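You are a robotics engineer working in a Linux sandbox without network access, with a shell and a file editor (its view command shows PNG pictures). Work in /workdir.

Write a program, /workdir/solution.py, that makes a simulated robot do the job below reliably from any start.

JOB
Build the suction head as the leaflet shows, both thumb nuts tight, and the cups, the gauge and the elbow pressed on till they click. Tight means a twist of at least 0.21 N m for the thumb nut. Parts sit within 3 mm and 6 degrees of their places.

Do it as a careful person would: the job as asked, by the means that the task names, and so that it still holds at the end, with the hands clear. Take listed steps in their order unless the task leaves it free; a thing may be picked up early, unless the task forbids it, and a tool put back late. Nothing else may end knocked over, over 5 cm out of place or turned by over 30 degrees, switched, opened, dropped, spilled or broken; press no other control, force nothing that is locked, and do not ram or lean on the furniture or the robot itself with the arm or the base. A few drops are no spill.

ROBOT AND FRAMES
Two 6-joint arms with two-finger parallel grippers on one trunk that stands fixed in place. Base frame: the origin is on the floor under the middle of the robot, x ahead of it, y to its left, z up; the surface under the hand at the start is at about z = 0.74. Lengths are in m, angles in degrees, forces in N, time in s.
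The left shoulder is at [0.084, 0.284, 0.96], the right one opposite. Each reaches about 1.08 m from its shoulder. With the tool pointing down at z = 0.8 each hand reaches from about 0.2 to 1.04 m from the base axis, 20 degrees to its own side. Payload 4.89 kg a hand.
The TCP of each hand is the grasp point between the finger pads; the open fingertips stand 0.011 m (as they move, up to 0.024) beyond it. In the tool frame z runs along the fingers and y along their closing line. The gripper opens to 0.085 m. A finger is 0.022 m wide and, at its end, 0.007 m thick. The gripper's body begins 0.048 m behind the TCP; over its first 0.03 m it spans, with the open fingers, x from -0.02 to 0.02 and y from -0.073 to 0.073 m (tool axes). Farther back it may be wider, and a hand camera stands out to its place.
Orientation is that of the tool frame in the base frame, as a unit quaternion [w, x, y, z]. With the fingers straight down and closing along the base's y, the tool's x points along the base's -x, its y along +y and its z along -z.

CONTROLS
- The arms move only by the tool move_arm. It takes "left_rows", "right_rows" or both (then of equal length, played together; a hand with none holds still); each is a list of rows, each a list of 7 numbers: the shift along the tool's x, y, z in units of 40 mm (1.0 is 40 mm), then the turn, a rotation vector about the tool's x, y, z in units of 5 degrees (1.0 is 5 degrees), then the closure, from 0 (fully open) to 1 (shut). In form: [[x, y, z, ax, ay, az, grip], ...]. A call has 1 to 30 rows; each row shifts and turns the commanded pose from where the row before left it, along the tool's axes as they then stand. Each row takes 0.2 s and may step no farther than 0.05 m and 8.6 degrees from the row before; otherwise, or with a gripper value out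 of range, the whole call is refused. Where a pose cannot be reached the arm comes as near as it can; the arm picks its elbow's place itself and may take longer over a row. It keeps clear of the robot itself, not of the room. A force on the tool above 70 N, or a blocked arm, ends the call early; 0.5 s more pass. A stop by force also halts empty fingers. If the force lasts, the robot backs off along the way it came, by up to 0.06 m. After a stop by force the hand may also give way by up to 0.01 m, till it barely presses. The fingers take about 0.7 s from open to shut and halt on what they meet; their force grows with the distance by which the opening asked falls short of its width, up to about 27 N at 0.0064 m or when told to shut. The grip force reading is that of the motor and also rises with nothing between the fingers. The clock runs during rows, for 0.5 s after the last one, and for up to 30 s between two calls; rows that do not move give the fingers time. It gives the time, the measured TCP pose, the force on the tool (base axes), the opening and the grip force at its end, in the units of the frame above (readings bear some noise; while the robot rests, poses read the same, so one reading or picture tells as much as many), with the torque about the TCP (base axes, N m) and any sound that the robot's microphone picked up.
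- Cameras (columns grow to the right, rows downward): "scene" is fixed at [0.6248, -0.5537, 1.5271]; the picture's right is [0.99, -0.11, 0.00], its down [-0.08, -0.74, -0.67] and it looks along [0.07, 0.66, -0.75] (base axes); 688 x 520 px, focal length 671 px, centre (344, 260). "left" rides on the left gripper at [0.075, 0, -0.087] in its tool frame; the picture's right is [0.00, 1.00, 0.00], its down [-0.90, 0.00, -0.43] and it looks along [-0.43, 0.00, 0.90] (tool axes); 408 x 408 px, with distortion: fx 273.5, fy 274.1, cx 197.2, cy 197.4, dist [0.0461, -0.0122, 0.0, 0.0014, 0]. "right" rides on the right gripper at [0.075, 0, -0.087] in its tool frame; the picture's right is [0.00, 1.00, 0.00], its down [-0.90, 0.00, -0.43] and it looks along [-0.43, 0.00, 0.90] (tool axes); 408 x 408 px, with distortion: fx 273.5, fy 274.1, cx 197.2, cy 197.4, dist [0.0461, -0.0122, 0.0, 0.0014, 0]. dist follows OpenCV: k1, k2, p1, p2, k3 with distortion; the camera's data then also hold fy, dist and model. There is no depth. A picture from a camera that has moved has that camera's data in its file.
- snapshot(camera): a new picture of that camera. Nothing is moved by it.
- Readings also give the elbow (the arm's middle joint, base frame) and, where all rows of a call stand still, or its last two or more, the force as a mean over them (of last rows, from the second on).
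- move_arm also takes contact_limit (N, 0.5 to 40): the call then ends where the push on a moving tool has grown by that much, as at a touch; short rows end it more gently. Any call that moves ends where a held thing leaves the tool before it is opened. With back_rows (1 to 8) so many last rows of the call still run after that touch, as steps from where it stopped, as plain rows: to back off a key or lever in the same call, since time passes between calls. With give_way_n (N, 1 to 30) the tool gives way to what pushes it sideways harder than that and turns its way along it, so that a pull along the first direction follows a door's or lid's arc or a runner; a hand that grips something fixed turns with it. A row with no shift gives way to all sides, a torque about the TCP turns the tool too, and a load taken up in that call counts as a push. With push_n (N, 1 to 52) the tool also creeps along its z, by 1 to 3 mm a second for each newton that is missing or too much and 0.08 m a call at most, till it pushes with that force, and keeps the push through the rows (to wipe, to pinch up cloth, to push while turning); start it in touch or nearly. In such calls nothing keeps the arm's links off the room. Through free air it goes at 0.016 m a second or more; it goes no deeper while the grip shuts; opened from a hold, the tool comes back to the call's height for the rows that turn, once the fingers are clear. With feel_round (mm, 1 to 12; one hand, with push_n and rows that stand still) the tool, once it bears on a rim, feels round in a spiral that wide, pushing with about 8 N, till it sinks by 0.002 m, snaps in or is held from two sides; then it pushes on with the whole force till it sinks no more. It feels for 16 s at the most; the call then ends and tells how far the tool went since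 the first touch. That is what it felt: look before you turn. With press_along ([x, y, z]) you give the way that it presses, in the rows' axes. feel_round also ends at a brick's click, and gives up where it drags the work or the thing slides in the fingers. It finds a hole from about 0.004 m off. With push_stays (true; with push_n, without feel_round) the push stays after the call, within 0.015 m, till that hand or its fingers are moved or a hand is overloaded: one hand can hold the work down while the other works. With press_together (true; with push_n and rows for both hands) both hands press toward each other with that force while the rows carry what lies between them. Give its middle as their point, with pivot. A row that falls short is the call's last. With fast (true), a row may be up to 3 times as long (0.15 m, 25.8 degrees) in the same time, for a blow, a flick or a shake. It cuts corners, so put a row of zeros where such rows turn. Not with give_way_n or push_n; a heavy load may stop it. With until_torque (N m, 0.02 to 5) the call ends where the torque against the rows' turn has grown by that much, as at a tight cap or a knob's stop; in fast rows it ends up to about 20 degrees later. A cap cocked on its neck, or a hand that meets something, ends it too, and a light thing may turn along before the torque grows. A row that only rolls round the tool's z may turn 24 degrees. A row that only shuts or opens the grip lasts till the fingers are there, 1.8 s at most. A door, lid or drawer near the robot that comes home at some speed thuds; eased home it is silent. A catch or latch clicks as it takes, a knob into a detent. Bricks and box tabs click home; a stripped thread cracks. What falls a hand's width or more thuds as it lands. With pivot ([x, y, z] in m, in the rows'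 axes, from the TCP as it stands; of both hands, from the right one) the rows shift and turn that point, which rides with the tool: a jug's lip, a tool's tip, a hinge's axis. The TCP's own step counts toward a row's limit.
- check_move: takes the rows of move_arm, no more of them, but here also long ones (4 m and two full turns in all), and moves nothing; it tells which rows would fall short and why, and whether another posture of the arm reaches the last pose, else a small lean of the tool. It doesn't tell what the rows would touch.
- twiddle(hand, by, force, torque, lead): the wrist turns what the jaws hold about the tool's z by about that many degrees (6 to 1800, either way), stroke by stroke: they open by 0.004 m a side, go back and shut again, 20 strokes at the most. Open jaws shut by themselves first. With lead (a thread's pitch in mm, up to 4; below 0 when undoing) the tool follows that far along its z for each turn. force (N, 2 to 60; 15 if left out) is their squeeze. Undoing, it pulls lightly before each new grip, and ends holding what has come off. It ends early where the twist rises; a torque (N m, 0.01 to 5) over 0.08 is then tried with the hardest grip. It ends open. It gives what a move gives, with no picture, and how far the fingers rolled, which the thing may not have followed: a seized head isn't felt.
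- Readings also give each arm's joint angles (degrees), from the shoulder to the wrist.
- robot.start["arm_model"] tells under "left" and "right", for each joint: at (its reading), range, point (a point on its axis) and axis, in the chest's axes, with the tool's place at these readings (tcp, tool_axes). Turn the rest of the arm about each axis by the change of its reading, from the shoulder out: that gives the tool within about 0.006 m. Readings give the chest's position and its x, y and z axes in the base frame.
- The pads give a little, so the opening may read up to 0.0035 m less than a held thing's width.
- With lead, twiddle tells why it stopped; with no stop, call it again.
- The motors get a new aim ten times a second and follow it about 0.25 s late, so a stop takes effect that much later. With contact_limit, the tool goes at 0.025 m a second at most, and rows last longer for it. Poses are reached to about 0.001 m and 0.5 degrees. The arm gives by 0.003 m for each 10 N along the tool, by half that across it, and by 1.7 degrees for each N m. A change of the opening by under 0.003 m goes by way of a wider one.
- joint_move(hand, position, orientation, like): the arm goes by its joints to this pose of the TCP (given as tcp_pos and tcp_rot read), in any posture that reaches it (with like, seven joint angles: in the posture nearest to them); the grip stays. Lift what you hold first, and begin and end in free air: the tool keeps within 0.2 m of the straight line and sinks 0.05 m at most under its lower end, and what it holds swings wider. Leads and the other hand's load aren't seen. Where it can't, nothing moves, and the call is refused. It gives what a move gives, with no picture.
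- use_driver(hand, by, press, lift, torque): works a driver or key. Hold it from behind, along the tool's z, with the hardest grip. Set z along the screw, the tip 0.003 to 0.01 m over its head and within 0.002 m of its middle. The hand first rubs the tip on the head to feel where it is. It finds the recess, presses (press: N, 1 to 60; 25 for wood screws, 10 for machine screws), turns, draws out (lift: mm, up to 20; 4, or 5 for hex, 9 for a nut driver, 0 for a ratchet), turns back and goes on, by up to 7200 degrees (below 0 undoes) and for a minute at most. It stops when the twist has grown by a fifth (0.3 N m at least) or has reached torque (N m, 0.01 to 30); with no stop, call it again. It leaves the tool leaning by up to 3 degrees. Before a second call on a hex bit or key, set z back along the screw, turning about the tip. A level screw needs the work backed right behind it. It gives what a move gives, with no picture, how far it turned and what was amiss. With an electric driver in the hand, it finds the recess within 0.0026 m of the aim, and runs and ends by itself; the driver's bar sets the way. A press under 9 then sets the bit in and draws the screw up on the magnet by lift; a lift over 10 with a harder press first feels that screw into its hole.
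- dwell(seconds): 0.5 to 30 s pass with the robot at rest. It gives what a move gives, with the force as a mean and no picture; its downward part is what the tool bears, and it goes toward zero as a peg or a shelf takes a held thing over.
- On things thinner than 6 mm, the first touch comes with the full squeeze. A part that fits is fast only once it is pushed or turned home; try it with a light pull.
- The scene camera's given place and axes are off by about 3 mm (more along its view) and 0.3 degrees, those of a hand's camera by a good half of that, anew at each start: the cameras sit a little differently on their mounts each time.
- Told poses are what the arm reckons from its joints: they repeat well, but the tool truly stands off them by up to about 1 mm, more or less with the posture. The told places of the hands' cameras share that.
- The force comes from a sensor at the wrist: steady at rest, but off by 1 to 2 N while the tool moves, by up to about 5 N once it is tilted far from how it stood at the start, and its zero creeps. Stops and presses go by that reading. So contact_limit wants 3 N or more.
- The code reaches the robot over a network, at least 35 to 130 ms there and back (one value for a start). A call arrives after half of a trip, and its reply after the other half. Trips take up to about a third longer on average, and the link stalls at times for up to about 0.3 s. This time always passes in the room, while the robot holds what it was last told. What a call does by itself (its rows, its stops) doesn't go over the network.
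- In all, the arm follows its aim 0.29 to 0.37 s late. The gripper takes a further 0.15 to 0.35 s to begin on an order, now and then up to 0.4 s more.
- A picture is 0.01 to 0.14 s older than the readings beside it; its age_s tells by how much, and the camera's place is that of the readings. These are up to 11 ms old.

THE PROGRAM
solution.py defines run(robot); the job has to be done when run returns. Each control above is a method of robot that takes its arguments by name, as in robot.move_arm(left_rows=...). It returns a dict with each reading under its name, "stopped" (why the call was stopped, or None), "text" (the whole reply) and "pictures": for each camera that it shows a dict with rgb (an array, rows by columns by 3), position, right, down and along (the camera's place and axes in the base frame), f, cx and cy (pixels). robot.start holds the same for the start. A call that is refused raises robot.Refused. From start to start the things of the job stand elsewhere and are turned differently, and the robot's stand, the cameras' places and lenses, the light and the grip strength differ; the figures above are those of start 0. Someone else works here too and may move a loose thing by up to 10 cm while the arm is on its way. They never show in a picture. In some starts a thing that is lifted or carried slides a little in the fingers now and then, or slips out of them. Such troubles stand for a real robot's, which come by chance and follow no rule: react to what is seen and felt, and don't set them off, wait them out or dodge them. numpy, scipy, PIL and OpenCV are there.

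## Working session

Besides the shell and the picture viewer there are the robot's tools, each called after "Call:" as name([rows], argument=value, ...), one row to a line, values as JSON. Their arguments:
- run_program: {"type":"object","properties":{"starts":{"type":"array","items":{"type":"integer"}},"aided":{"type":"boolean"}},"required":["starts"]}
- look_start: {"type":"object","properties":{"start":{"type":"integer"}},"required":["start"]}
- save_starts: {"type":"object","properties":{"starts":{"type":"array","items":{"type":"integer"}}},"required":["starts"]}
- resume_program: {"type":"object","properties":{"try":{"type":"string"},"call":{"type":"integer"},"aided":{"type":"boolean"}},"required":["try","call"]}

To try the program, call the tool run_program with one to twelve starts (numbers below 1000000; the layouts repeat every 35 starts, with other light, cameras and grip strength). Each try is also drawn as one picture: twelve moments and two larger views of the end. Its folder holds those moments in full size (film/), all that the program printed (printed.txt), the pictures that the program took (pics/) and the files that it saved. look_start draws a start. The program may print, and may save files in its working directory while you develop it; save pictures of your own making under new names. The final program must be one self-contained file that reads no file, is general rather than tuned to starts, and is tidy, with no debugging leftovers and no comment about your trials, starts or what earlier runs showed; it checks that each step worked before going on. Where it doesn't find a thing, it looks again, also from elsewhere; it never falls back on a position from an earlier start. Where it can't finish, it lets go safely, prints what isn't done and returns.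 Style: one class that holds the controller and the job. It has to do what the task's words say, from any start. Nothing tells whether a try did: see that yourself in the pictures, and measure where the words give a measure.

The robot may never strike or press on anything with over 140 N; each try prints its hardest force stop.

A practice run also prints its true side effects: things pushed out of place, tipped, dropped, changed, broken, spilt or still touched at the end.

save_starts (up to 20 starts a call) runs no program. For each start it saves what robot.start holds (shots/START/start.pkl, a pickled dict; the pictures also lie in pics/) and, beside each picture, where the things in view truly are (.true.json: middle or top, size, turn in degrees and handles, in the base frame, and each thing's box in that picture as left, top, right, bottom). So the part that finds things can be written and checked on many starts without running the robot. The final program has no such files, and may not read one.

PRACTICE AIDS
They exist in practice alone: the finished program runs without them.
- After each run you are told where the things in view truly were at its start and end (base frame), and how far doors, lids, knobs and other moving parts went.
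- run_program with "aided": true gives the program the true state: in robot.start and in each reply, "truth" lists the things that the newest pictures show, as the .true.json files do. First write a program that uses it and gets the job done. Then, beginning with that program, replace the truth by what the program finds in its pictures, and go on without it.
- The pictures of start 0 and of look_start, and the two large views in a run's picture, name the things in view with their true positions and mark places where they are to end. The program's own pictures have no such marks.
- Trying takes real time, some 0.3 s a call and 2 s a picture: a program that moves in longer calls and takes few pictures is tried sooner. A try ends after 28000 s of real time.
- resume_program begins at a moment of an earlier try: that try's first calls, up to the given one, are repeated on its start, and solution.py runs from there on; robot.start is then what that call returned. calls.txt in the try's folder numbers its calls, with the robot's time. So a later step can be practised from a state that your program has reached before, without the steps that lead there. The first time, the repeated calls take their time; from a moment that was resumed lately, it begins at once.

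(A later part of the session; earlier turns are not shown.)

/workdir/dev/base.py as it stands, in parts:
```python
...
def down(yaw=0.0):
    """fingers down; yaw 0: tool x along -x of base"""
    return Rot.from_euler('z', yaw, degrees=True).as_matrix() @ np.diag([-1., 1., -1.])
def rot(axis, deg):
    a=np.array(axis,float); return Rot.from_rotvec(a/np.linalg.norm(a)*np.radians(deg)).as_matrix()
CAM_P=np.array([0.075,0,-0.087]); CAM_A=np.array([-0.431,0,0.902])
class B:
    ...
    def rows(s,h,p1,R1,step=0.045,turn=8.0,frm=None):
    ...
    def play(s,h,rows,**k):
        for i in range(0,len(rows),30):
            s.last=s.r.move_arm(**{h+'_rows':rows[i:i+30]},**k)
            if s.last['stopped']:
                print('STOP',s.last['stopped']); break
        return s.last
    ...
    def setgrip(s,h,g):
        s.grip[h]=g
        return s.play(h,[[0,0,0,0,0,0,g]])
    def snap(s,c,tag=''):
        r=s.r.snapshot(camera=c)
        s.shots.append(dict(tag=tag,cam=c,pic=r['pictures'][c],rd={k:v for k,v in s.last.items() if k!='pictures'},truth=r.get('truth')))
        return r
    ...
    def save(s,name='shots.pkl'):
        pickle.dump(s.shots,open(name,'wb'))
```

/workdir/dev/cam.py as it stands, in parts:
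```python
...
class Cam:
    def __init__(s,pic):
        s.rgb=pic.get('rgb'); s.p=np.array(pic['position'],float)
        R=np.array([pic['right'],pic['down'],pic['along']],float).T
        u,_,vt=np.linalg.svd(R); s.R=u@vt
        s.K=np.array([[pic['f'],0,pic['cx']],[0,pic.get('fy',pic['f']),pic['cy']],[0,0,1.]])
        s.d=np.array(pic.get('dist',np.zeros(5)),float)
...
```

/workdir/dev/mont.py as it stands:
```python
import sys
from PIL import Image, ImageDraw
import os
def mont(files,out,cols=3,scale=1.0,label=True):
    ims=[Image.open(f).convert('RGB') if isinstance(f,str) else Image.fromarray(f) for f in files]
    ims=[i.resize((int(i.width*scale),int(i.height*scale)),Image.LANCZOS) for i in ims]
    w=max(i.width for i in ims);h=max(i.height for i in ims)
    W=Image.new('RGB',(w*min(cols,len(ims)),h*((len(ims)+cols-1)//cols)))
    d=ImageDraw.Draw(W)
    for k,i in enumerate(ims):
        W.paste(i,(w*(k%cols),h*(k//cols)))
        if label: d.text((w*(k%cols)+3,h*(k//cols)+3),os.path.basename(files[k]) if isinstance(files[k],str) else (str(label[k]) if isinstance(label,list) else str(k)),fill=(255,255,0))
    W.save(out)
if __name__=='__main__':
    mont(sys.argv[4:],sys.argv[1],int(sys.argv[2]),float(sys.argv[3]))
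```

View /workdir/v/a.png

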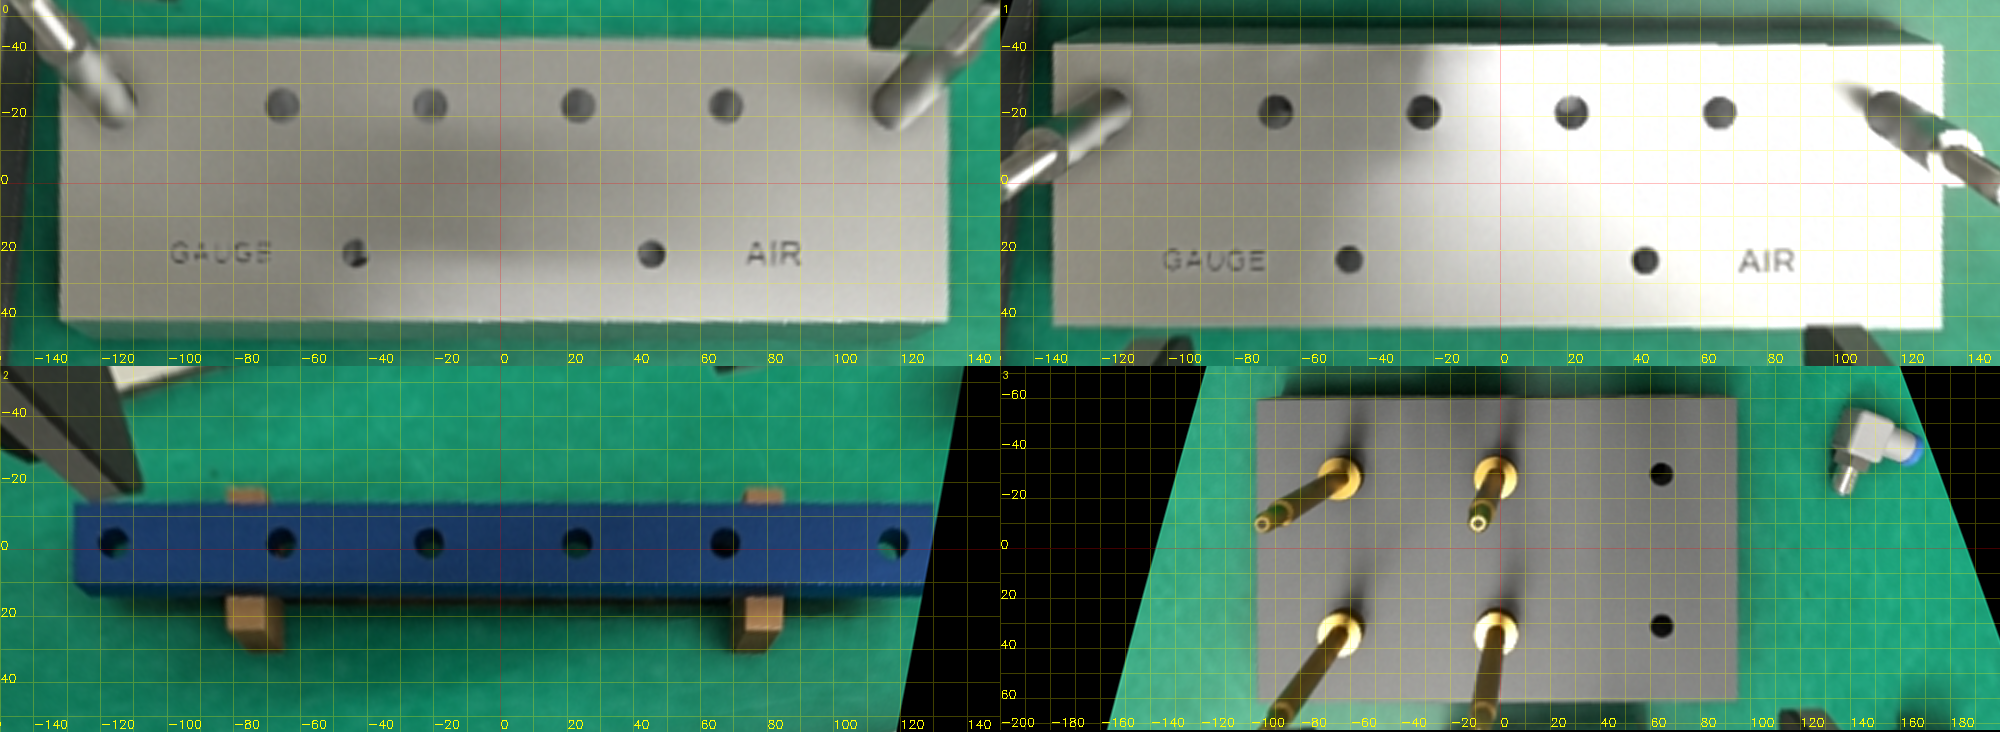

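```bash
cd /workdir
mkdir -p src && cat > src/10_geometry.py <<'EOF'
"""Builds the suction head of the leaflet with two arms and their cameras.

Every thing is known by its shape. It is found by colour, and its pose is then measured by
fitting the edges of that shape to pictures. A pose is a pair (position, rotation matrix).
"""
import itertools
from functools import lru_cache
from types import SimpleNamespace as Record

import cv2
import numpy as np
from scipy.spatial import ConvexHull
from scipy.spatial.transform import Rotation

MM = 0.001
X, Y, Z = EYE = np.eye(3)
FINGERS_DOWN = np.diag([-1.0, 1.0, -1.0])


# ---------------------------------------------------------------- poses

def unit(v):
    return v / np.maximum(np.linalg.norm(v, axis=-1, keepdims=True), 1e-12)


def length(v):
    return np.linalg.norm(v, axis=-1)


def turn(axis, degrees):
    return cv2.Rodrigues(unit(np.asarray(axis, float)) * np.radians(degrees))[0]


def turn_vector(rotation):
    return Rotation.from_matrix(rotation).as_rotvec(degrees=True)


def angle(a, b):
    return np.degrees(np.arccos(np.clip(unit(a) @ unit(b), -1, 1)))


def heading(v):
    return np.degrees(np.arctan2(v[1], v[0]))


def wrap(degrees):
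    return (degrees + 180) % 360 - 180


def turn_onto(a, b):
    """The least rotation that takes the direction a to b."""
    axis = np.cross(a, b)
    return turn(axis if length(axis) > 1e-9 else np.cross(a, X + 0.3 * Y), angle(a, b))


def chain(a, b):
    return a[0] + a[1] @ b[0], a[1] @ b[1]


def inverse(pose):
    return -pose[1].T @ pose[0], pose[1].T


def carry(pose, points):
    return np.asarray(points) @ pose[1].T + pose[0]


def shifted(pose, by):
    return pose[0] + by, pose[1]


# ---------------------------------------------------------------- shapes (sizes in mm)

def ring(radius, z, at=(0, 0), sides=32):
    a = np.arange(sides) * 2 * np.pi / sides
    return np.c_[at[0] + radius * np.cos(a), at[1] + radius * np.sin(a), np.full(sides, z)]


def cone(r0, z0, r1, z1, at=(0, 0), sides=32):
    return np.r_[ring(r0, z0, at, sides), ring(r1, z1, at, sides)]


def rod(radius, z0, z1, at=(0, 0), sides=32):
    return cone(radius, z0, radius, z1, at, sides)


def block(xs, ys, zs):
    return np.array(list(itertools.product(xs, ys, zs)), float)


def bore(radius, z, at=(0, 0), facing=1):
    return ring(radius, z, at, 20), facing * Z


def shape(bodies, bores=(), spacing=1.5):
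    """A union of convex bodies, with points along each line that can show as an edge."""
    edges, planes, cloud = [], [], []
    for corners in bodies:
        hull = ConvexHull(corners)
        planes.append(np.unique(hull.equations.round(6), axis=0) * [1, 1, 1, MM])
        for face, (ids, others) in enumerate(zip(hull.simplices, hull.neighbors)):
            for k, other in enumerate(others):
                n1, n2 = hull.equations[[face, other], :3]
                if other > face and n1 @ n2 < 0.9999:
                    a, b = corners[np.delete(ids, k)]
                    count = max(1, round(length(b - a) / spacing))
                    edges += [(a + (b - a) * (i + 0.5) / count, unit(b - a), n1, n2)
                              for i in range(count)]
            a, b, c = corners[ids]
            count = int(max(length(b - a), length(c - a)) / 3) + 1
            i, j = np.triu_indices(count + 1)
            cloud.append(a + (np.outer(i, b - a) + np.outer(count - j, c - a)) / count)
    for points, normal in bores:
        along = unit(np.roll(points, -1, 0) - np.roll(points, 1, 0))
        edges += [(p, t, normal, normal) for p, t in zip(points, along)]
    points, along, n1, n2 = np.array(edges).transpose(1, 0, 2)
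    cloud = np.concatenate(cloud)
    cloud = cloud[np.argsort(-length(cloud - cloud.mean(0)))]
    cloud = cloud[np.unique((cloud / (2 * spacing + 1)).round(), axis=0, return_index=True)[1]]
    return Record(bodies=[b * MM for b in bodies], planes=planes, cloud=cloud * MM,
                  corners=np.concatenate(bodies) * MM, points=points * MM, along=along,
                  n1=n1, n2=n2, crease=~np.isclose((n1 * n2).sum(1), 0.95, atol=0.0499))


STEM_HOLES = [(x, 22) for x in (-66, -22, 22, 66)]
POSTS = [(-116, 22), (116, 22)]
GAUGE_PORT, AIR_PORT = (-44, -22), (44, -22)
RACK_HOLES = [(x, y) for x in (-60, 0) for y in (-30, 30)]
SPARE_HOLES = [(65, -30), (65, 30)]
OUTLET = [2, 1, 0]

SHAPES = {
    "manifold": shape([block((-132, 132), (-42, 42), (0, 20))]
                      + [rod(6.5, 20, 49.5, at) for at in POSTS]
                      + [rod(4, 49.5, 69, at) for at in POSTS],
                      [bore(5.2, 20, at) for at in STEM_HOLES]
                      + [bore(4.15, 20, at) for at in (GAUGE_PORT, AIR_PORT)], 3),
    "rack": shape([block((-95, 95), (-60, 60), (0, 18))],
                  [bore(4.5, 18, at) for at in SPARE_HOLES]
                  + [bore(5.5, 18, at) for at in RACK_HOLES], 3),
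    "bar": shape([block((-128, 128), (-12, 12), (0, 6))],
                 [bore(4.5, 6, (x, 0)) for x, _ in STEM_HOLES + POSTS], 2.5),
    "stem": shape([rod(5, 0, 12), rod(8, 12, 18), rod(4, 18, 64), rod(3, 64, 74)]),
    "sleeve": shape([rod(8, 0, 24)], [bore(4.4, 24), bore(4.4, 0, facing=-1)]),
    "nut": shape([rod(8, 0, 4), rod(13.7, 4, 15)], [bore(4.2, 15), bore(4.8, 0, facing=-1)]),
    "cup": shape([rod(7, 0, 10), cone(7, 10, 12.5, 14), cone(12.5, 14, 8.5, 17.5),
                  cone(8.5, 17.5, 14, 23.5)], [bore(4.4, 0, facing=-1)]),
    "gauge": shape([rod(4, 0, 12), rod(6.9, 12, 20, sides=6), rod(20, 20, 40)]),
    "elbow": shape([rod(4, 0, 12), rod(6.9, 12, 17, sides=6), block((-7, 7), (-7, 7), (17, 35)),
                    rod(6, 7, 18.5, (27, 0))[:, OUTLET], rod(6.5, 18.5, 21.3, (27, 0))[:, OUTLET]]),
}


def fingertip(gap):
    """How far the fingertips stand beyond the TCP at this opening."""
    return np.sqrt(0.0572 ** 2 - (gap / 2 - 0.0055) ** 2) - 0.0330


def hand_blocks(gap):
    """Fingers, links, body, camera and wrist as boxes in the tool frame: (low, high) in mm."""
    half, tip = gap / 2 / MM, fingertip(gap) / MM
    side = [((-11, half, tip - 38), (11, half + 7.5, tip)),
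            ((-8, half + 7, tip - 38), (8, half + 14, tip - 6)),
            ((-14, half, tip - 58), (14, half + 32, tip - 37)),
            ((-20, 0, -95), (20, (half + 100) / 2, -46)),
            ((-20, 0, -95), (20, 72, -62))]
    other = [((a[0], -b[1], a[2]), (b[0], -a[1], b[2])) for a, b in side]
    middle = [((-31, -40, -100), (31, 40, -68)), ((-40, -40, -300), (40, 40, -93)),
              ((-57, -20, -120), (-30, 20, -78)), ((38, -18, -125), (97, 18, -82))]
    return np.array([side[0], other[0]] + side[1:] + other[1:] + middle, float)


@lru_cache(maxsize=None)
def hand_shape(gap_mm):
    return shape([block(*zip(*b)) for b in hand_blocks(gap_mm * MM)[:8]], spacing=20)

EOF
cat > src/20_vision.py <<'EOF'

# ---------------------------------------------------------------- measuring in pictures

def make_view(picture):
    u, _, vt = np.linalg.svd(np.array([picture[k] for k in ("right", "down", "along")], float).T)
    lens = np.array([[picture["f"], 0, picture["cx"]],
                     [0, picture.get("fy", picture["f"]), picture["cy"]], [0, 0, 1.0]])
    rgb = np.asarray(picture["rgb"], np.float32)
    return Record(rgb=rgb, eye=np.array(picture["position"], float), axes=u @ vt, lens=lens,
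                  dist=np.array(picture.get("dist", np.zeros(5)), float),
                  free=np.ones(rgb.shape[:2], np.uint8), tool=None)


def project(view, points):
    local = (np.asarray(points) - view.eye) @ view.axes
    x, y = np.moveaxis(np.clip(local[..., :2] / np.maximum(local[..., 2:], 1e-3), -1.6, 1.6), -1, 0)
    k1, k2, p1, p2, k3 = view.dist
    r2 = x * x + y * y
    near = np.minimum(r2, 1.5)
    gain = 1 + near * (k1 + near * (k2 + near * k3))
    bent = np.stack([x * gain + 2 * p1 * x * y + p2 * (r2 + 2 * x * x),
                     y * gain + 2 * p2 * x * y + p1 * (r2 + 2 * y * y)], -1)
    return bent * view.lens.diagonal()[:2] + view.lens[:2, 2]


def rays(view, pixels):
    flat = cv2.undistortPoints(np.asarray(pixels, float).reshape(-1, 1, 2), view.lens, view.dist)
    return unit(np.c_[flat[:, 0], np.ones(len(flat))] @ view.axes.T)


def on_level(view, pixels, z):
    directions = rays(view, pixels)
    return view.eye + directions * ((z - view.eye[2]) / np.minimum(directions[:, 2:], -1e-3))


def sample(image, pixels):
    pixels = np.asarray(pixels, np.float32)
    return cv2.remap(image, pixels[..., 0], pixels[..., 1], cv2.INTER_LINEAR,
                     borderMode=cv2.BORDER_REPLICATE)


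def in_sight(view, pixels):
    height, width = view.free.shape
    u, v = np.moveaxis(np.round(pixels).astype(int), -1, 0)
    inside = (u > 2) & (v > 2) & (u < width - 3) & (v < height - 3)
    return inside & (view.free[v.clip(0, height - 1), u.clip(0, width - 1)] > 0)


def silhouette(view, model, pose, grow=0):
    mask = np.zeros(view.free.shape, np.uint8)
    for body in model.bodies:
        outline = cv2.convexHull((project(view, carry(pose, body)) * 16).astype(np.int32))
        cv2.fillConvexPoly(mask, outline, 1, cv2.LINE_8, 4)
    return cv2.dilate(mask, np.ones((2 * grow + 1,) * 2, np.uint8)) if grow else mask


def without(view, things, grow=2):
    """The view with these (shape, pose) pairs blanked out."""
    free = view.free.copy()
    for model, pose in things:
        free[silhouette(view, model, pose, grow) > 0] = 0
    return Record(**{**vars(view), "free": free})


def visible_edges(view, model, pose):
    """Points of the shape that show as edges: in its frame, in the picture, and their normals."""
    to_eye = carry(inverse(pose), view.eye) - model.points
    front1, front2 = (to_eye * model.n1).sum(1) > 0, (to_eye * model.n2).sum(1) > 0
    ids = np.flatnonzero((front1 != front2) | (model.crease & front1))
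    for planes in model.planes:
        outside = model.points[ids] @ planes[:, :3].T + planes[:, 3] + 0.04 * MM
        rate = to_eye[ids] @ planes[:, :3].T + 1e-12
        cut = -outside / rate
        enter, leave = np.where(rate < 0, cut, 0).max(1), np.where(rate > 0, cut, 1).min(1)
        ids = ids[enter >= leave]
    pixels = project(view, carry(pose, model.points[ids]))
    step = project(view, carry(pose, model.points[ids] + 0.1 * MM * model.along[ids])) - pixels
    seen = in_sight(view, pixels)
    return model.points[ids[seen]], pixels[seen], unit(step[seen, ::-1] * [1, -1])


def nearest_edges(view, pixels, normals, reach):
    """How far along each normal the picture has an edge (pixels), and how clear it is (0..1)."""
    steps = np.arange(-round(2 * reach) - 2, round(2 * reach) + 3) / 2
    line = pixels[:, None] + steps[:, None] * normals[:, None]
    aside = normals[:, None, ::-1] * [1, -1]
    profile = sum(sample(view.rgb, line + k * aside) for k in (-0.8, 0, 0.8)) / 3
    slope = length(profile[:, 2:] - profile[:, :-2])
    before, here, after = slope[:, :-2], slope[:, 1:-1], slope[:, 2:]
    clear = here ** 2 / (here ** 2 + (4 + 0.06 * profile[:, 2:-2].mean(2)) ** 2)
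    worth = clear * here ** 0.3 * np.exp(-(steps[2:-2] / reach) ** 2)
    worth[(here < before) | (here < after)] = 0
    best = np.arange(len(pixels)), worth.argmax(1)
    bend = np.minimum(before[best] - 2 * here[best] + after[best], -1e-6)
    offset = steps[2:-2][best[1]] + np.clip(0.25 * (before[best] - after[best]) / bend, -0.5, 0.5)
    return offset, clear[best] * (worth[best] > 0)


def edge_terms(view, model, pose, reach):
    """Each edge point: where it is, pixels across the edge for a metre's shift, miss, weight."""
    local, pixels, normals = visible_edges(view, model, pose)
    if len(local) < 4:
        return np.zeros((0, 3)), np.zeros((0, 3)), np.zeros(0), np.zeros(0)
    points = carry(pose, local)
    moved = project(view, points[:, None] + 1e-5 * EYE) - pixels[:, None]
    miss, clear = nearest_edges(view, pixels, normals, reach)
    weight = clear / (1 + (miss / (0.35 * reach)) ** 2) ** 1.5
    return points, (moved * normals[:, None]).sum(2) / 1e-5, miss, weight


def freedoms(shifts=(), turns=()):
    return np.array([[*v, 0, 0, 0] for v in shifts] + [[0, 0, 0, *v] for v in turns], float).T


ANY_WAY = freedoms(EYE, EYE)
LEVEL = freedoms(EYE, [Z])
SLIDING = freedoms([X, Y], [Z])


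def fit_pose(model, pose, views, ways=ANY_WAY, reaches=(6, 5, 4, 3, 2.5, 2, 1.5, 1.5)):
    """Moves the pose in the given ways till the shape's edges lie on those of the pictures."""
    size = length(np.ptp(model.corners, axis=0)) / 2
    damping = ways.T @ np.diag([1, 1, 1] + [size ** 2] * 3) @ ways * 5e5
    for reach in reaches:
        middle = carry(pose, model.corners.mean(0))
        points, gain, miss, weight = map(np.concatenate, zip(
            *(edge_terms(view, model, pose, reach) for view in views)))
        slopes = np.c_[gain, np.cross(points - middle, gain)] @ ways
        step = ways @ np.linalg.solve(slopes.T * weight @ slopes + damping, slopes.T @ (weight * miss))
        rotation = cv2.Rodrigues(step[3:])[0]
        pose = middle + step[:3] + rotation @ (pose[0] - middle), rotation @ pose[1]
    return pose


def support(model, pose, views):
    """The share of the shape's edges that the pictures show at this pose."""
    weights = np.concatenate([edge_terms(view, model, pose, 3)[3] for view in views])
    return weights.sum() / (len(weights) + 5)


def fit_mount(model, pose, views):
    """Shift and turn of a hand camera (tool frame) with which all views of one thing agree."""
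    mount = np.zeros(6)
    prior = np.diag([0] * 4 + [1 / 0.002 ** 2] * 3 + [1 / 0.003 ** 2] * 3) * 5
    for reach in (6, 5, 4, 3, 2.5, 2, 1.5, 1.5):
        normal, right = prior + 1e-3 * np.eye(10), -prior @ np.r_[np.zeros(4), mount]
        for view in (remounted(view, mount) for view in views):
            points, gain, miss, weight = edge_terms(view, model, pose, reach)
            slopes = np.c_[gain, np.cross(points - pose[0], gain)[:, 2], -gain @ view.tool[1],
                           -np.cross(points - view.eye, gain) @ view.tool[1]]
            normal = normal + slopes.T * weight @ slopes
            right = right + slopes.T @ (weight * miss)
        step = np.linalg.solve(normal, right)
        pose = pose[0] + step[:3], turn(Z, np.degrees(step[3])) @ pose[1]
        mount += step[4:]
    return mount, pose


def remounted(view, mount):
    axes = view.tool[1]
    return Record(**{**vars(view), "eye": view.eye + axes @ mount[:3],
                     "axes": cv2.Rodrigues(axes @ mount[3:])[0] @ view.axes})

EOF
cat > dev/lib.py <<'EOF'
import sys, glob, pickle, time
sys.path.insert(0,'/workdir/dev')
from mont import mont
for _f in sorted(glob.glob('/workdir/src/*.py')): 
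    pass
exec(compile(''.join(open(f).read() for f in sorted(glob.glob('/workdir/src/*.py'))),'allsrc','exec'))
np.set_printoptions(precision=4,suppress=True,linewidth=160)
def rdpose(rd,h):
    q=rd[h+'_tcp_rot']; return np.array(rd[h+'_tcp_pos'],float),Rotation.from_quat([q[1],q[2],q[3],q[0]]).as_matrix()
def shotview(s):
    v=make_view(s['pic'])
    if s['cam']!='scene':
        v.tool=rdpose(s['rd'],s['cam']); v.gap=s['rd'][s['cam']+'_finger_gap']
        v=without(v,[(hand_shape(round(v.gap/MM)),v.tool)],3)
    return v
def overlay(v,items,size=400,half=None,gamma=1.0,centre=None):
    """zoomed crop round first item with edges drawn"""
    px=project(v,carry(items[0][1],items[0][0].corners)); c=(px.min(0)+px.max(0))/2 if centre is None else centre
    half=half or np.ptp(px,axis=0).max()/2+10
    k=size/(2*half); M=np.array([[k,0,size/2-k*c[0]],[0,k,size/2-k*c[1]]])
    im=255*(v.rgb/255)**gamma
    im=np.ascontiguousarray(cv2.warpAffine(im,M,(size,size),flags=cv2.INTER_CUBIC).clip(0,255).astype(np.uint8))
    for (m,p),col in zip(items,itertools.cycle([(255,0,255),(255,255,0),(0,255,255)])):
        for q in visible_edges(v,m,p)[1]:
            cv2.circle(im,tuple(((q*k+M[:,2])*16).astype(int)),12,col,-1,cv2.LINE_AA,4)
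    return im
EOF
cat > /tmp/t1.py <<'EOF'
import time; t=time.time()
exec(open('/workdir/dev/lib.py').read())
print('load',time.time()-t, {k:(len(m.points),len(m.cloud)) for k,m in SHAPES.items()},[fingertip(g) for g in (0,.011,.03,.06,.085)])
S=pickle.load(open('runs/005_start0/shots.pkl','rb'))
V=[shotview(s) for s in S[:11]]
M=SHAPES['manifold']; p0=(np.array([0.792,0.132,0.74]),turn(Z,-86))
t=time.time(); mount,p=fit_mount(M,p0,V); print(time.time()-t,mount*1000,p[0],heading(p[1][:,0]))
for sub in ([0,4,6],[0,5,10],[0,2,3,7],[1,4,9],[0,7]):
    m2,p2=fit_mount(M,p0,[V[i] for i in sub]); print(sub,m2*1000,p2[0])
V=[remounted(v,mount) for v in V]
for v in V:
    q=fit_pose(M,p,[v],LEVEL); print((q[0]-p[0])*1000,heading(q[1][:,0]).round(2),support(M,q,[v]).round(2))
mont([overlay(V[i],[(M,p)],900) for i in (2,6)],'v/a.png',2)
EOF
python3 /tmp/t1.py
```

```text
load 0.917388916015625 {'manifold': (1892, 1294), 'rack': (556, 1286), 'bar': (576, 430), 'stem': (1856, 181), 'sleeve': (616, 122), 'nut': (552, 159), 'cup': (1044, 212), 'gauge': (1018, 406), 'elbow': (966, 190)} [np.float64(0.02393496289627315), np.float64(0.0242), np.float64(0.02340558482987301), np.float64(0.01868742593706907), np.float64(0.010621554305182655)]
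0.3155174255371094 [-0.2124  1.0479  1.1789 -0.2719  0.788   0.567 ] [0.7922 0.1319 0.7408] -86.15792921943876
[0, 4, 6] [-0.2752  1.0791  0.0195  0.3371  1.0758 -0.072 ] [0.7921 0.1319 0.742 ]
[0, 5, 10] [ 0.1443  1.3182  0.1255  0.9811 -0.7134  0.126 ] [0.7922 0.1318 0.742 ]
[0, 2, 3, 7] [-0.1046  0.9079  1.3487 -0.8583  0.3278  0.4271] [0.7922 0.1319 0.7408]
[1, 4, 9] [-0.1223  0.7416 -0.0136 -1.1101  0.348  -0.1198] [0.7921 0.1318 0.7419]
[0, 7] [ 0.0605  0.7925  0.002  -0.611  -0.3014 -0.2126] [0.7921 0.132  0.7423]
[-0.046   0.1864  0.1098] -86.15 0.73
[ 0.0254 -0.0122 -0.28  ] -86.15 0.66
[-0.0418 -0.0272  0.1249] -86.11 0.77
[0.0942 0.0103 0.0083] -86.16 0.73
[-0.0684  0.0134  0.2819] -86.18 0.77
[-0.1495 -0.242  -0.016 ] -86.21 0.69
[-0.0906  0.0002 -0.1175] -86.17 0.71
[-0.0133  0.1173  0.1887] -86.17 0.78
[-0.0067  0.097   0.0984] -86.15 0.7
[-0.1018 -0.0319 -0.1473] -86.17 0.65
[ 0.1374 -0.0909 -0.0904] -86.21 0.74
```

View /workdir/v/a.png

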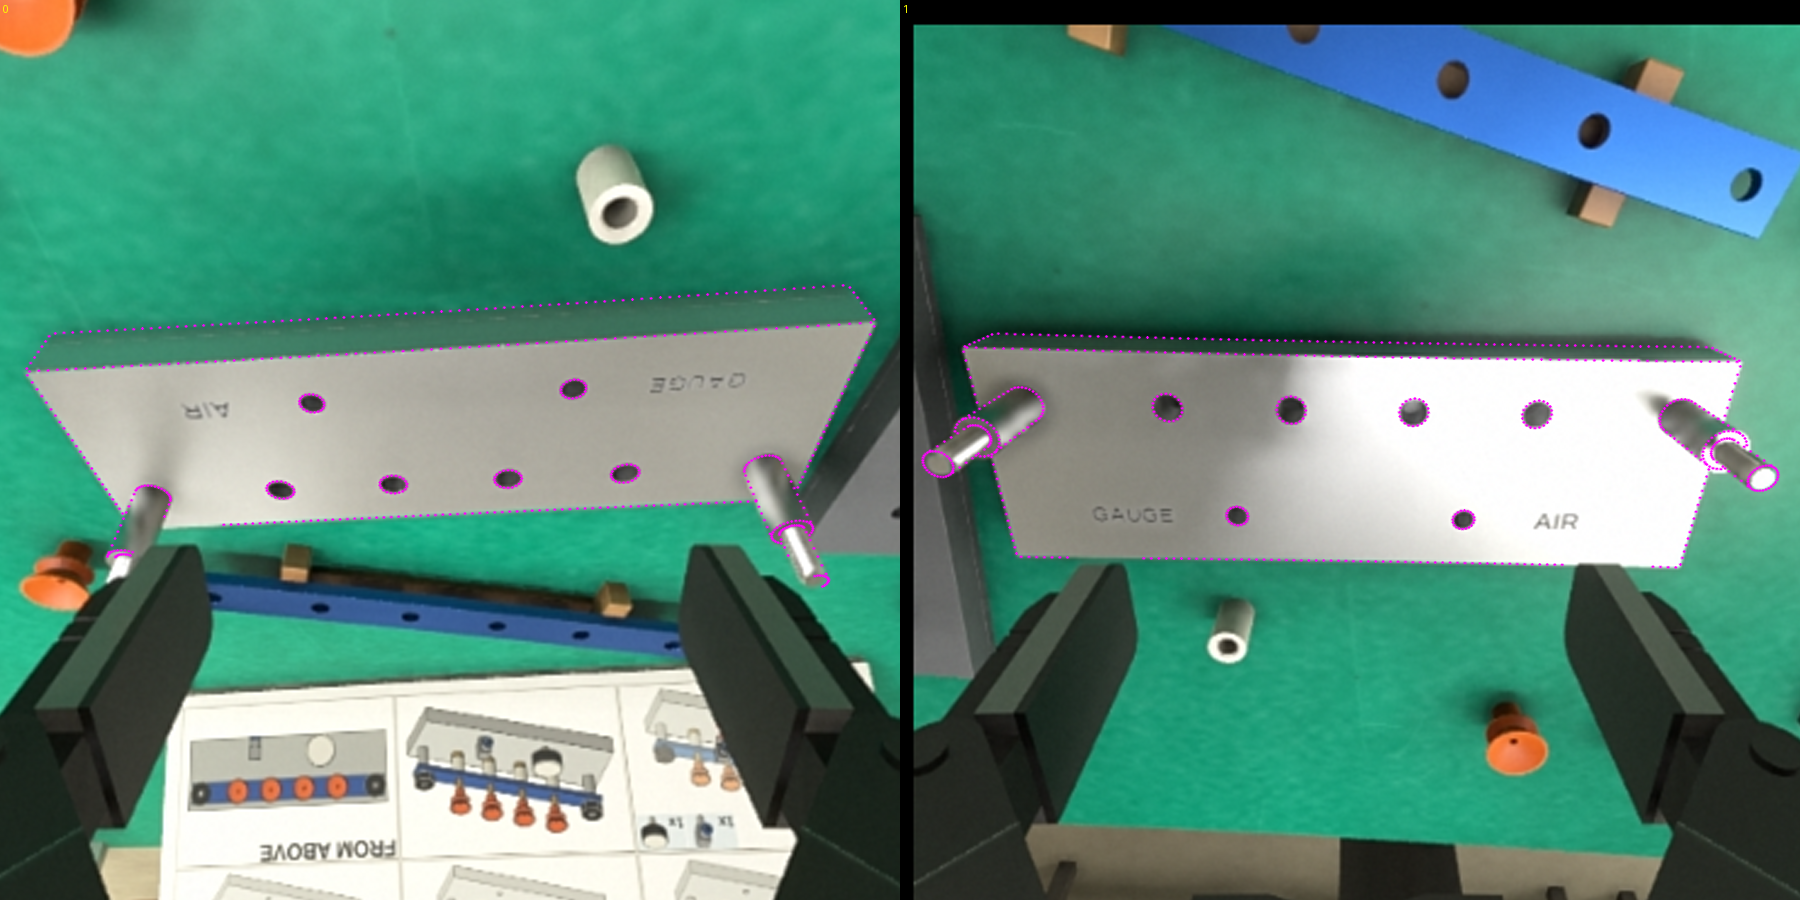

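```bash
cd /workdir
cat > dev/e4.py <<'EOF'
def run(robot):
    b=B(robot); mounts={}
    log=open('log.txt','w')
    def P(*a): print(*a,file=log,flush=True)
    np.set_printoptions(precision=4,suppress=True,linewidth=200)
    def view(h,tag=''):
        b.play(h,[[0,0,0,0,0,0,b.grip[h]]]*2)
        r=b.snap(h,tag); v=make_view(r['pictures'][h]); v.tool=b.pose(h)
        if h in mounts: v=remounted(v,mounts[h])
        return without(v,[(hand_shape(round(b.last[h+'_finger_gap']/MM)),v.tool)],3)
    def tr(name): return [t for t in b.last['truth'] if name in t['name']]
    def st(h,tag,name=None):
        r=b.last; p,R=b.pose(h)
        extra=[l for l in r['text'].split('\n') if not l.startswith(('left','right','t:','chest'))]
        t=''
        if name and tr(name):
            t=min(tr(name),key=lambda t:length(t['centre']-p)); t=(t['centre'],t['tilt'],t['yaw'],(R.T@(t['centre']-p)*1000).round(1))
        P(tag,r['t'],p,r[h+'_wrist_force'],r[h+'_moment'],r[h+'_finger_gap'],t,r['stopped'],extra)
    def go(h,p,R=None,**k):
        b.play(h,b.rows(h,p,R,**k)+[[0,0,0,0,0,0,b.grip[h]]]*2)
    park={'left':[0.5,0.5,1.0],'right':[0.5,-0.5,1.0]}
    T0=b.last['truth']
    m=tr('manifold')[0]; M=SHAPES['manifold']; mp=(np.array(m['centre'][:2]+[0.74]),turn(Z,m['yaw']))
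    for h in park: go(h,park[h],down(0))
    for h,sg in (('right',1),('left',-1)):
        V=[]
        for yaw,pitch in [(0,-15),(70*sg,0),(150*sg,0)]:
            R=down(yaw)@rot([0,1,0],pitch); go(h,mp[0]+[0,0,.02]-R@(CAM_P+CAM_A*0.24),R); V.append(view(h,'cal'))
        mounts[h],mp=fit_mount(M,mp,V); P(h,mounts[h]*1000,mp[0])
        mounts[h][2]+=mp[0][2]-0.7403; mp[0][2]=0.7403
        go(h,mp[0]+[0,0,.2],down(60*sg)); go(h,park[h],down(0))
    WID=dict(stem=.008,sleeve=.016,nut=.027,cup=.027,gauge=.04,bar=.024)
    TIP=dict(stem=.045,sleeve=.008,nut=.0045,cup=.009,gauge=.022,bar=-.003)
    def pick(h,name,pose,yaw):
        R=down(yaw); b.grip[h]=1-(WID[name]+0.022)/0.085
        p=b.pose(h)[0]; go(h,[p[0],p[1],0.89])
        g=pose[0]+[0,0,TIP[name]+fingertip(WID[name])]
        go(h,[g[0],g[1],0.89],R); go(h,g+[0,0,0.045],R)
        v=view(h,name+'_pre'); q=fit_pose(SHAPES[name],pose,[v],SLIDING if name=='bar' else freedoms([X,Y]))
        P('fit',name,(q[0]-pose[0])*1000,support(SHAPES[name],q,[v]))
        if name=='bar': R=down(heading(q[1][:,0]))
        g=q[0]+[0,0,TIP[name]+fingertip(WID[name])]
        go(h,g,R,step=0.015); b.setgrip(h,1); view(h,name+'_shut'); st(h,'shut',name)
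        rel=chain(inverse(b.pose(h)),q)
        go(h,[g[0],g[1],0.89],R,step=0.02); st(h,'lift',name); view(h,name+'_lift')
    def over(h,name,at,z,yaw):
        nonlocal mp
        R=down(heading(mp[1][:,0])+yaw)
        g=carry(mp,np.array([*at,z])*MM)+[0,0,TIP[name]+fingertip(WID[name])]
        go(h,[g[0],g[1],0.89],R); go(h,g+[0,0,.004],R,step=0.02); st(h,'over',name)
        v=view(h,name+'_over'); q=fit_pose(M,mp,[v],SLIDING,(3,2,2,1.5)); P('man',(q[0]-mp[0])*1000,support(M,q,[v])); mp=q
        g=carry(mp,np.array([*at,z])*MM)+[0,0,TIP[name]+fingertip(WID[name])]
        go(h,g+[0,0,.002],R); st(h,'ready',name)
    def sink(h,name,mm,step=2,lim=10):
        for i in range(int(mm/step)):
            b.play(h,[[0,0,step/40,0,0,0,1]]+[[0,0,0,0,0,0,1]]*2); st(h,' sink',name)
            if b.last[h+'_wrist_force'][2]>lim or abs(b.last[h+'_wrist_force'][2])>lim: break
    def rel(h,name):
        b.setgrip(h,1-(WID[name]+0.012)/0.085); st(h,'open',name)
        p=b.pose(h)[0]; go(h,p+[0,0,.04],step=0.02); st(h,'up',name); view(h,name+'_done')
    def poses(name):
        return [(np.array(t['centre'][:2]+[t['foot_top_z'][0]]),turn(Z,t['yaw'])) for t in T0 if name in t['name']]
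    try:
        h='left'
        for i,(q,at) in enumerate(zip(poses('stem'),STEM_HOLES)):
            pick(h,'stem',q,0); over(h,'stem',at,20,0)
            if i==0: sink(h,'stem',20)
            elif i==1: b.play(h,[[0,0,2/40,0,0,0,1]]*10,contact_limit=6); st(h,'contact','stem'); b.play(h,[[0,0,0,0,0,0,1]]*3); st(h,'still','stem')
            elif i==2: b.play(h,[[0,0,0,0,0,0,1]]*5,push_n=10,feel_round=4); st(h,'feel','stem'); b.play(h,[[0,0,0,0,0,0,1]]*3); st(h,'still','stem')
            else: b.play(h,[[2/40,0,0,0,0,0,1]]);b.play(h,[[0,0,0,0,0,0,1]]*5,push_n=10,feel_round=4); st(h,'feel off','stem')
            rel(h,'stem')
        go(h,park[h],down(0)); h='right'
        for i,(q,at) in enumerate(zip(poses('sleeve'),STEM_HOLES)):
            pick(h,'sleeve',q,0); over(h,'sleeve',at,82,180)
            if i==0: sink(h,'sleeve',66,step=3)
            else: b.play(h,[[0,0,4/40,0,0,0,1]]*16,contact_limit=6); st(h,'contact','sleeve')
            rel(h,'sleeve')
        q=poses('bar')[0]; pick(h,'bar',(q[0],q[1]@turn(Z,180)),heading(q[1][:,0])+180); over(h,'bar',(0,22),82,180)
        sink(h,'bar',40); rel(h,'bar')
    finally:
        b.save()
EOF
cat src/10_geometry.py src/20_vision.py dev/base.py dev/e4.py > solution.py
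```

```text
(no output)
```

Call:
run_program(starts=[30], aided=true)

```text
start 30: the program ran to its end; ended at 376 s after 267 calls; force stops 0; side effects: none; picture: runs/006_start30/film.png
truly, at the start (base frame, m): vacuum manifold middle [0.726, 0.014, 0.774], turned -80.0 degrees; brass stem middle [0.626, 0.268, 0.783], turned -84.0 degrees; nylon sleeve middle [0.727, -0.434, 0.752], turned -20.0 degrees; brass stem middle [0.632, 0.208, 0.783], turned -84.0 degrees; nylon sleeve middle [0.632, -0.439, 0.752], turned -155.0 degrees; brass stem middle [0.685, 0.274, 0.783], turned -84.0 degrees; nylon sleeve middle [0.892, -0.075, 0.752], turned -150.0 degrees; brass stem middle [0.692, 0.214, 0.783], turned -84.0 degrees; nylon sleeve middle [0.875, -0.216, 0.752], turned -139.0 degrees; clamp bar middle [0.835, 0.0, 0.757], turned -90.0 degrees; suction cup middle [0.577, -0.036, 0.752], turned -10.0 degrees; suction cup middle [0.548, -0.123, 0.752], turned 5.0 degrees; suction cup middle [0.604, -0.138, 0.752], turned -140.0 degrees; suction cup middle [0.703, -0.165, 0.752], turned 53.0 degrees; thumb nut middle [0.784, -0.431, 0.747], turned -54.0 degrees; thumb nut middle [0.854, -0.342, 0.747], turned 11.0 degrees
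truly, at the end (base frame, m): vacuum manifold middle [0.725, 0.013, 0.774], turned -80.0 degrees; brass stem middle [0.745, 0.04, 0.766], turned -172.0 degrees; nylon sleeve middle [0.718, 0.085, 0.768], turned 16.0 degrees; brass stem middle [0.82, 0.019, 0.746], turned 4.0 degrees; nylon sleeve middle [0.745, 0.036, 0.781], turned -65.0 degrees; brass stem middle [0.751, -0.005, 0.784], turned -155.0 degrees; nylon sleeve middle [0.751, -0.005, 0.778], turned -49.0 degrees; brass stem middle [0.758, -0.048, 0.784], turned -159.0 degrees; nylon sleeve middle [0.758, -0.048, 0.778], turned -38.0 degrees; clamp bar middle [0.748, 0.016, 0.796], turned -80.0 degrees; suction cup middle [0.577, -0.036, 0.752], turned -10.0 degrees; suction cup middle [0.548, -0.123, 0.752], turned 5.0 degrees; suction cup middle [0.604, -0.138, 0.752], turned -140.0 degrees; suction cup middle [0.703, -0.165, 0.752], turned 53.0 degrees; thumb nut middle [0.784, -0.431, 0.747], turned -54.0 degrees; thumb nut middle [0.854, -0.342, 0.747], turned 11.0 degrees
STOP stopped in row 3 (left hand): the force on the tool changed by as much as was asked; the commanded pose now lies on the row's line, as far along as the tool got
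STOP stopped in row 5 (left hand): it sank and bears again, or is held from two sides; the commanded pose is now the measured one
STOP stopped in row 16 (right hand): the force on the tool changed by as much as was asked; the commanded pose now lies on the row's line, as far along as the tool got
STOP stopped in row 16 (right hand): the force on the tool changed by as much as was asked; the commanded pose now lies on the row's line, as far along as the tool got
```

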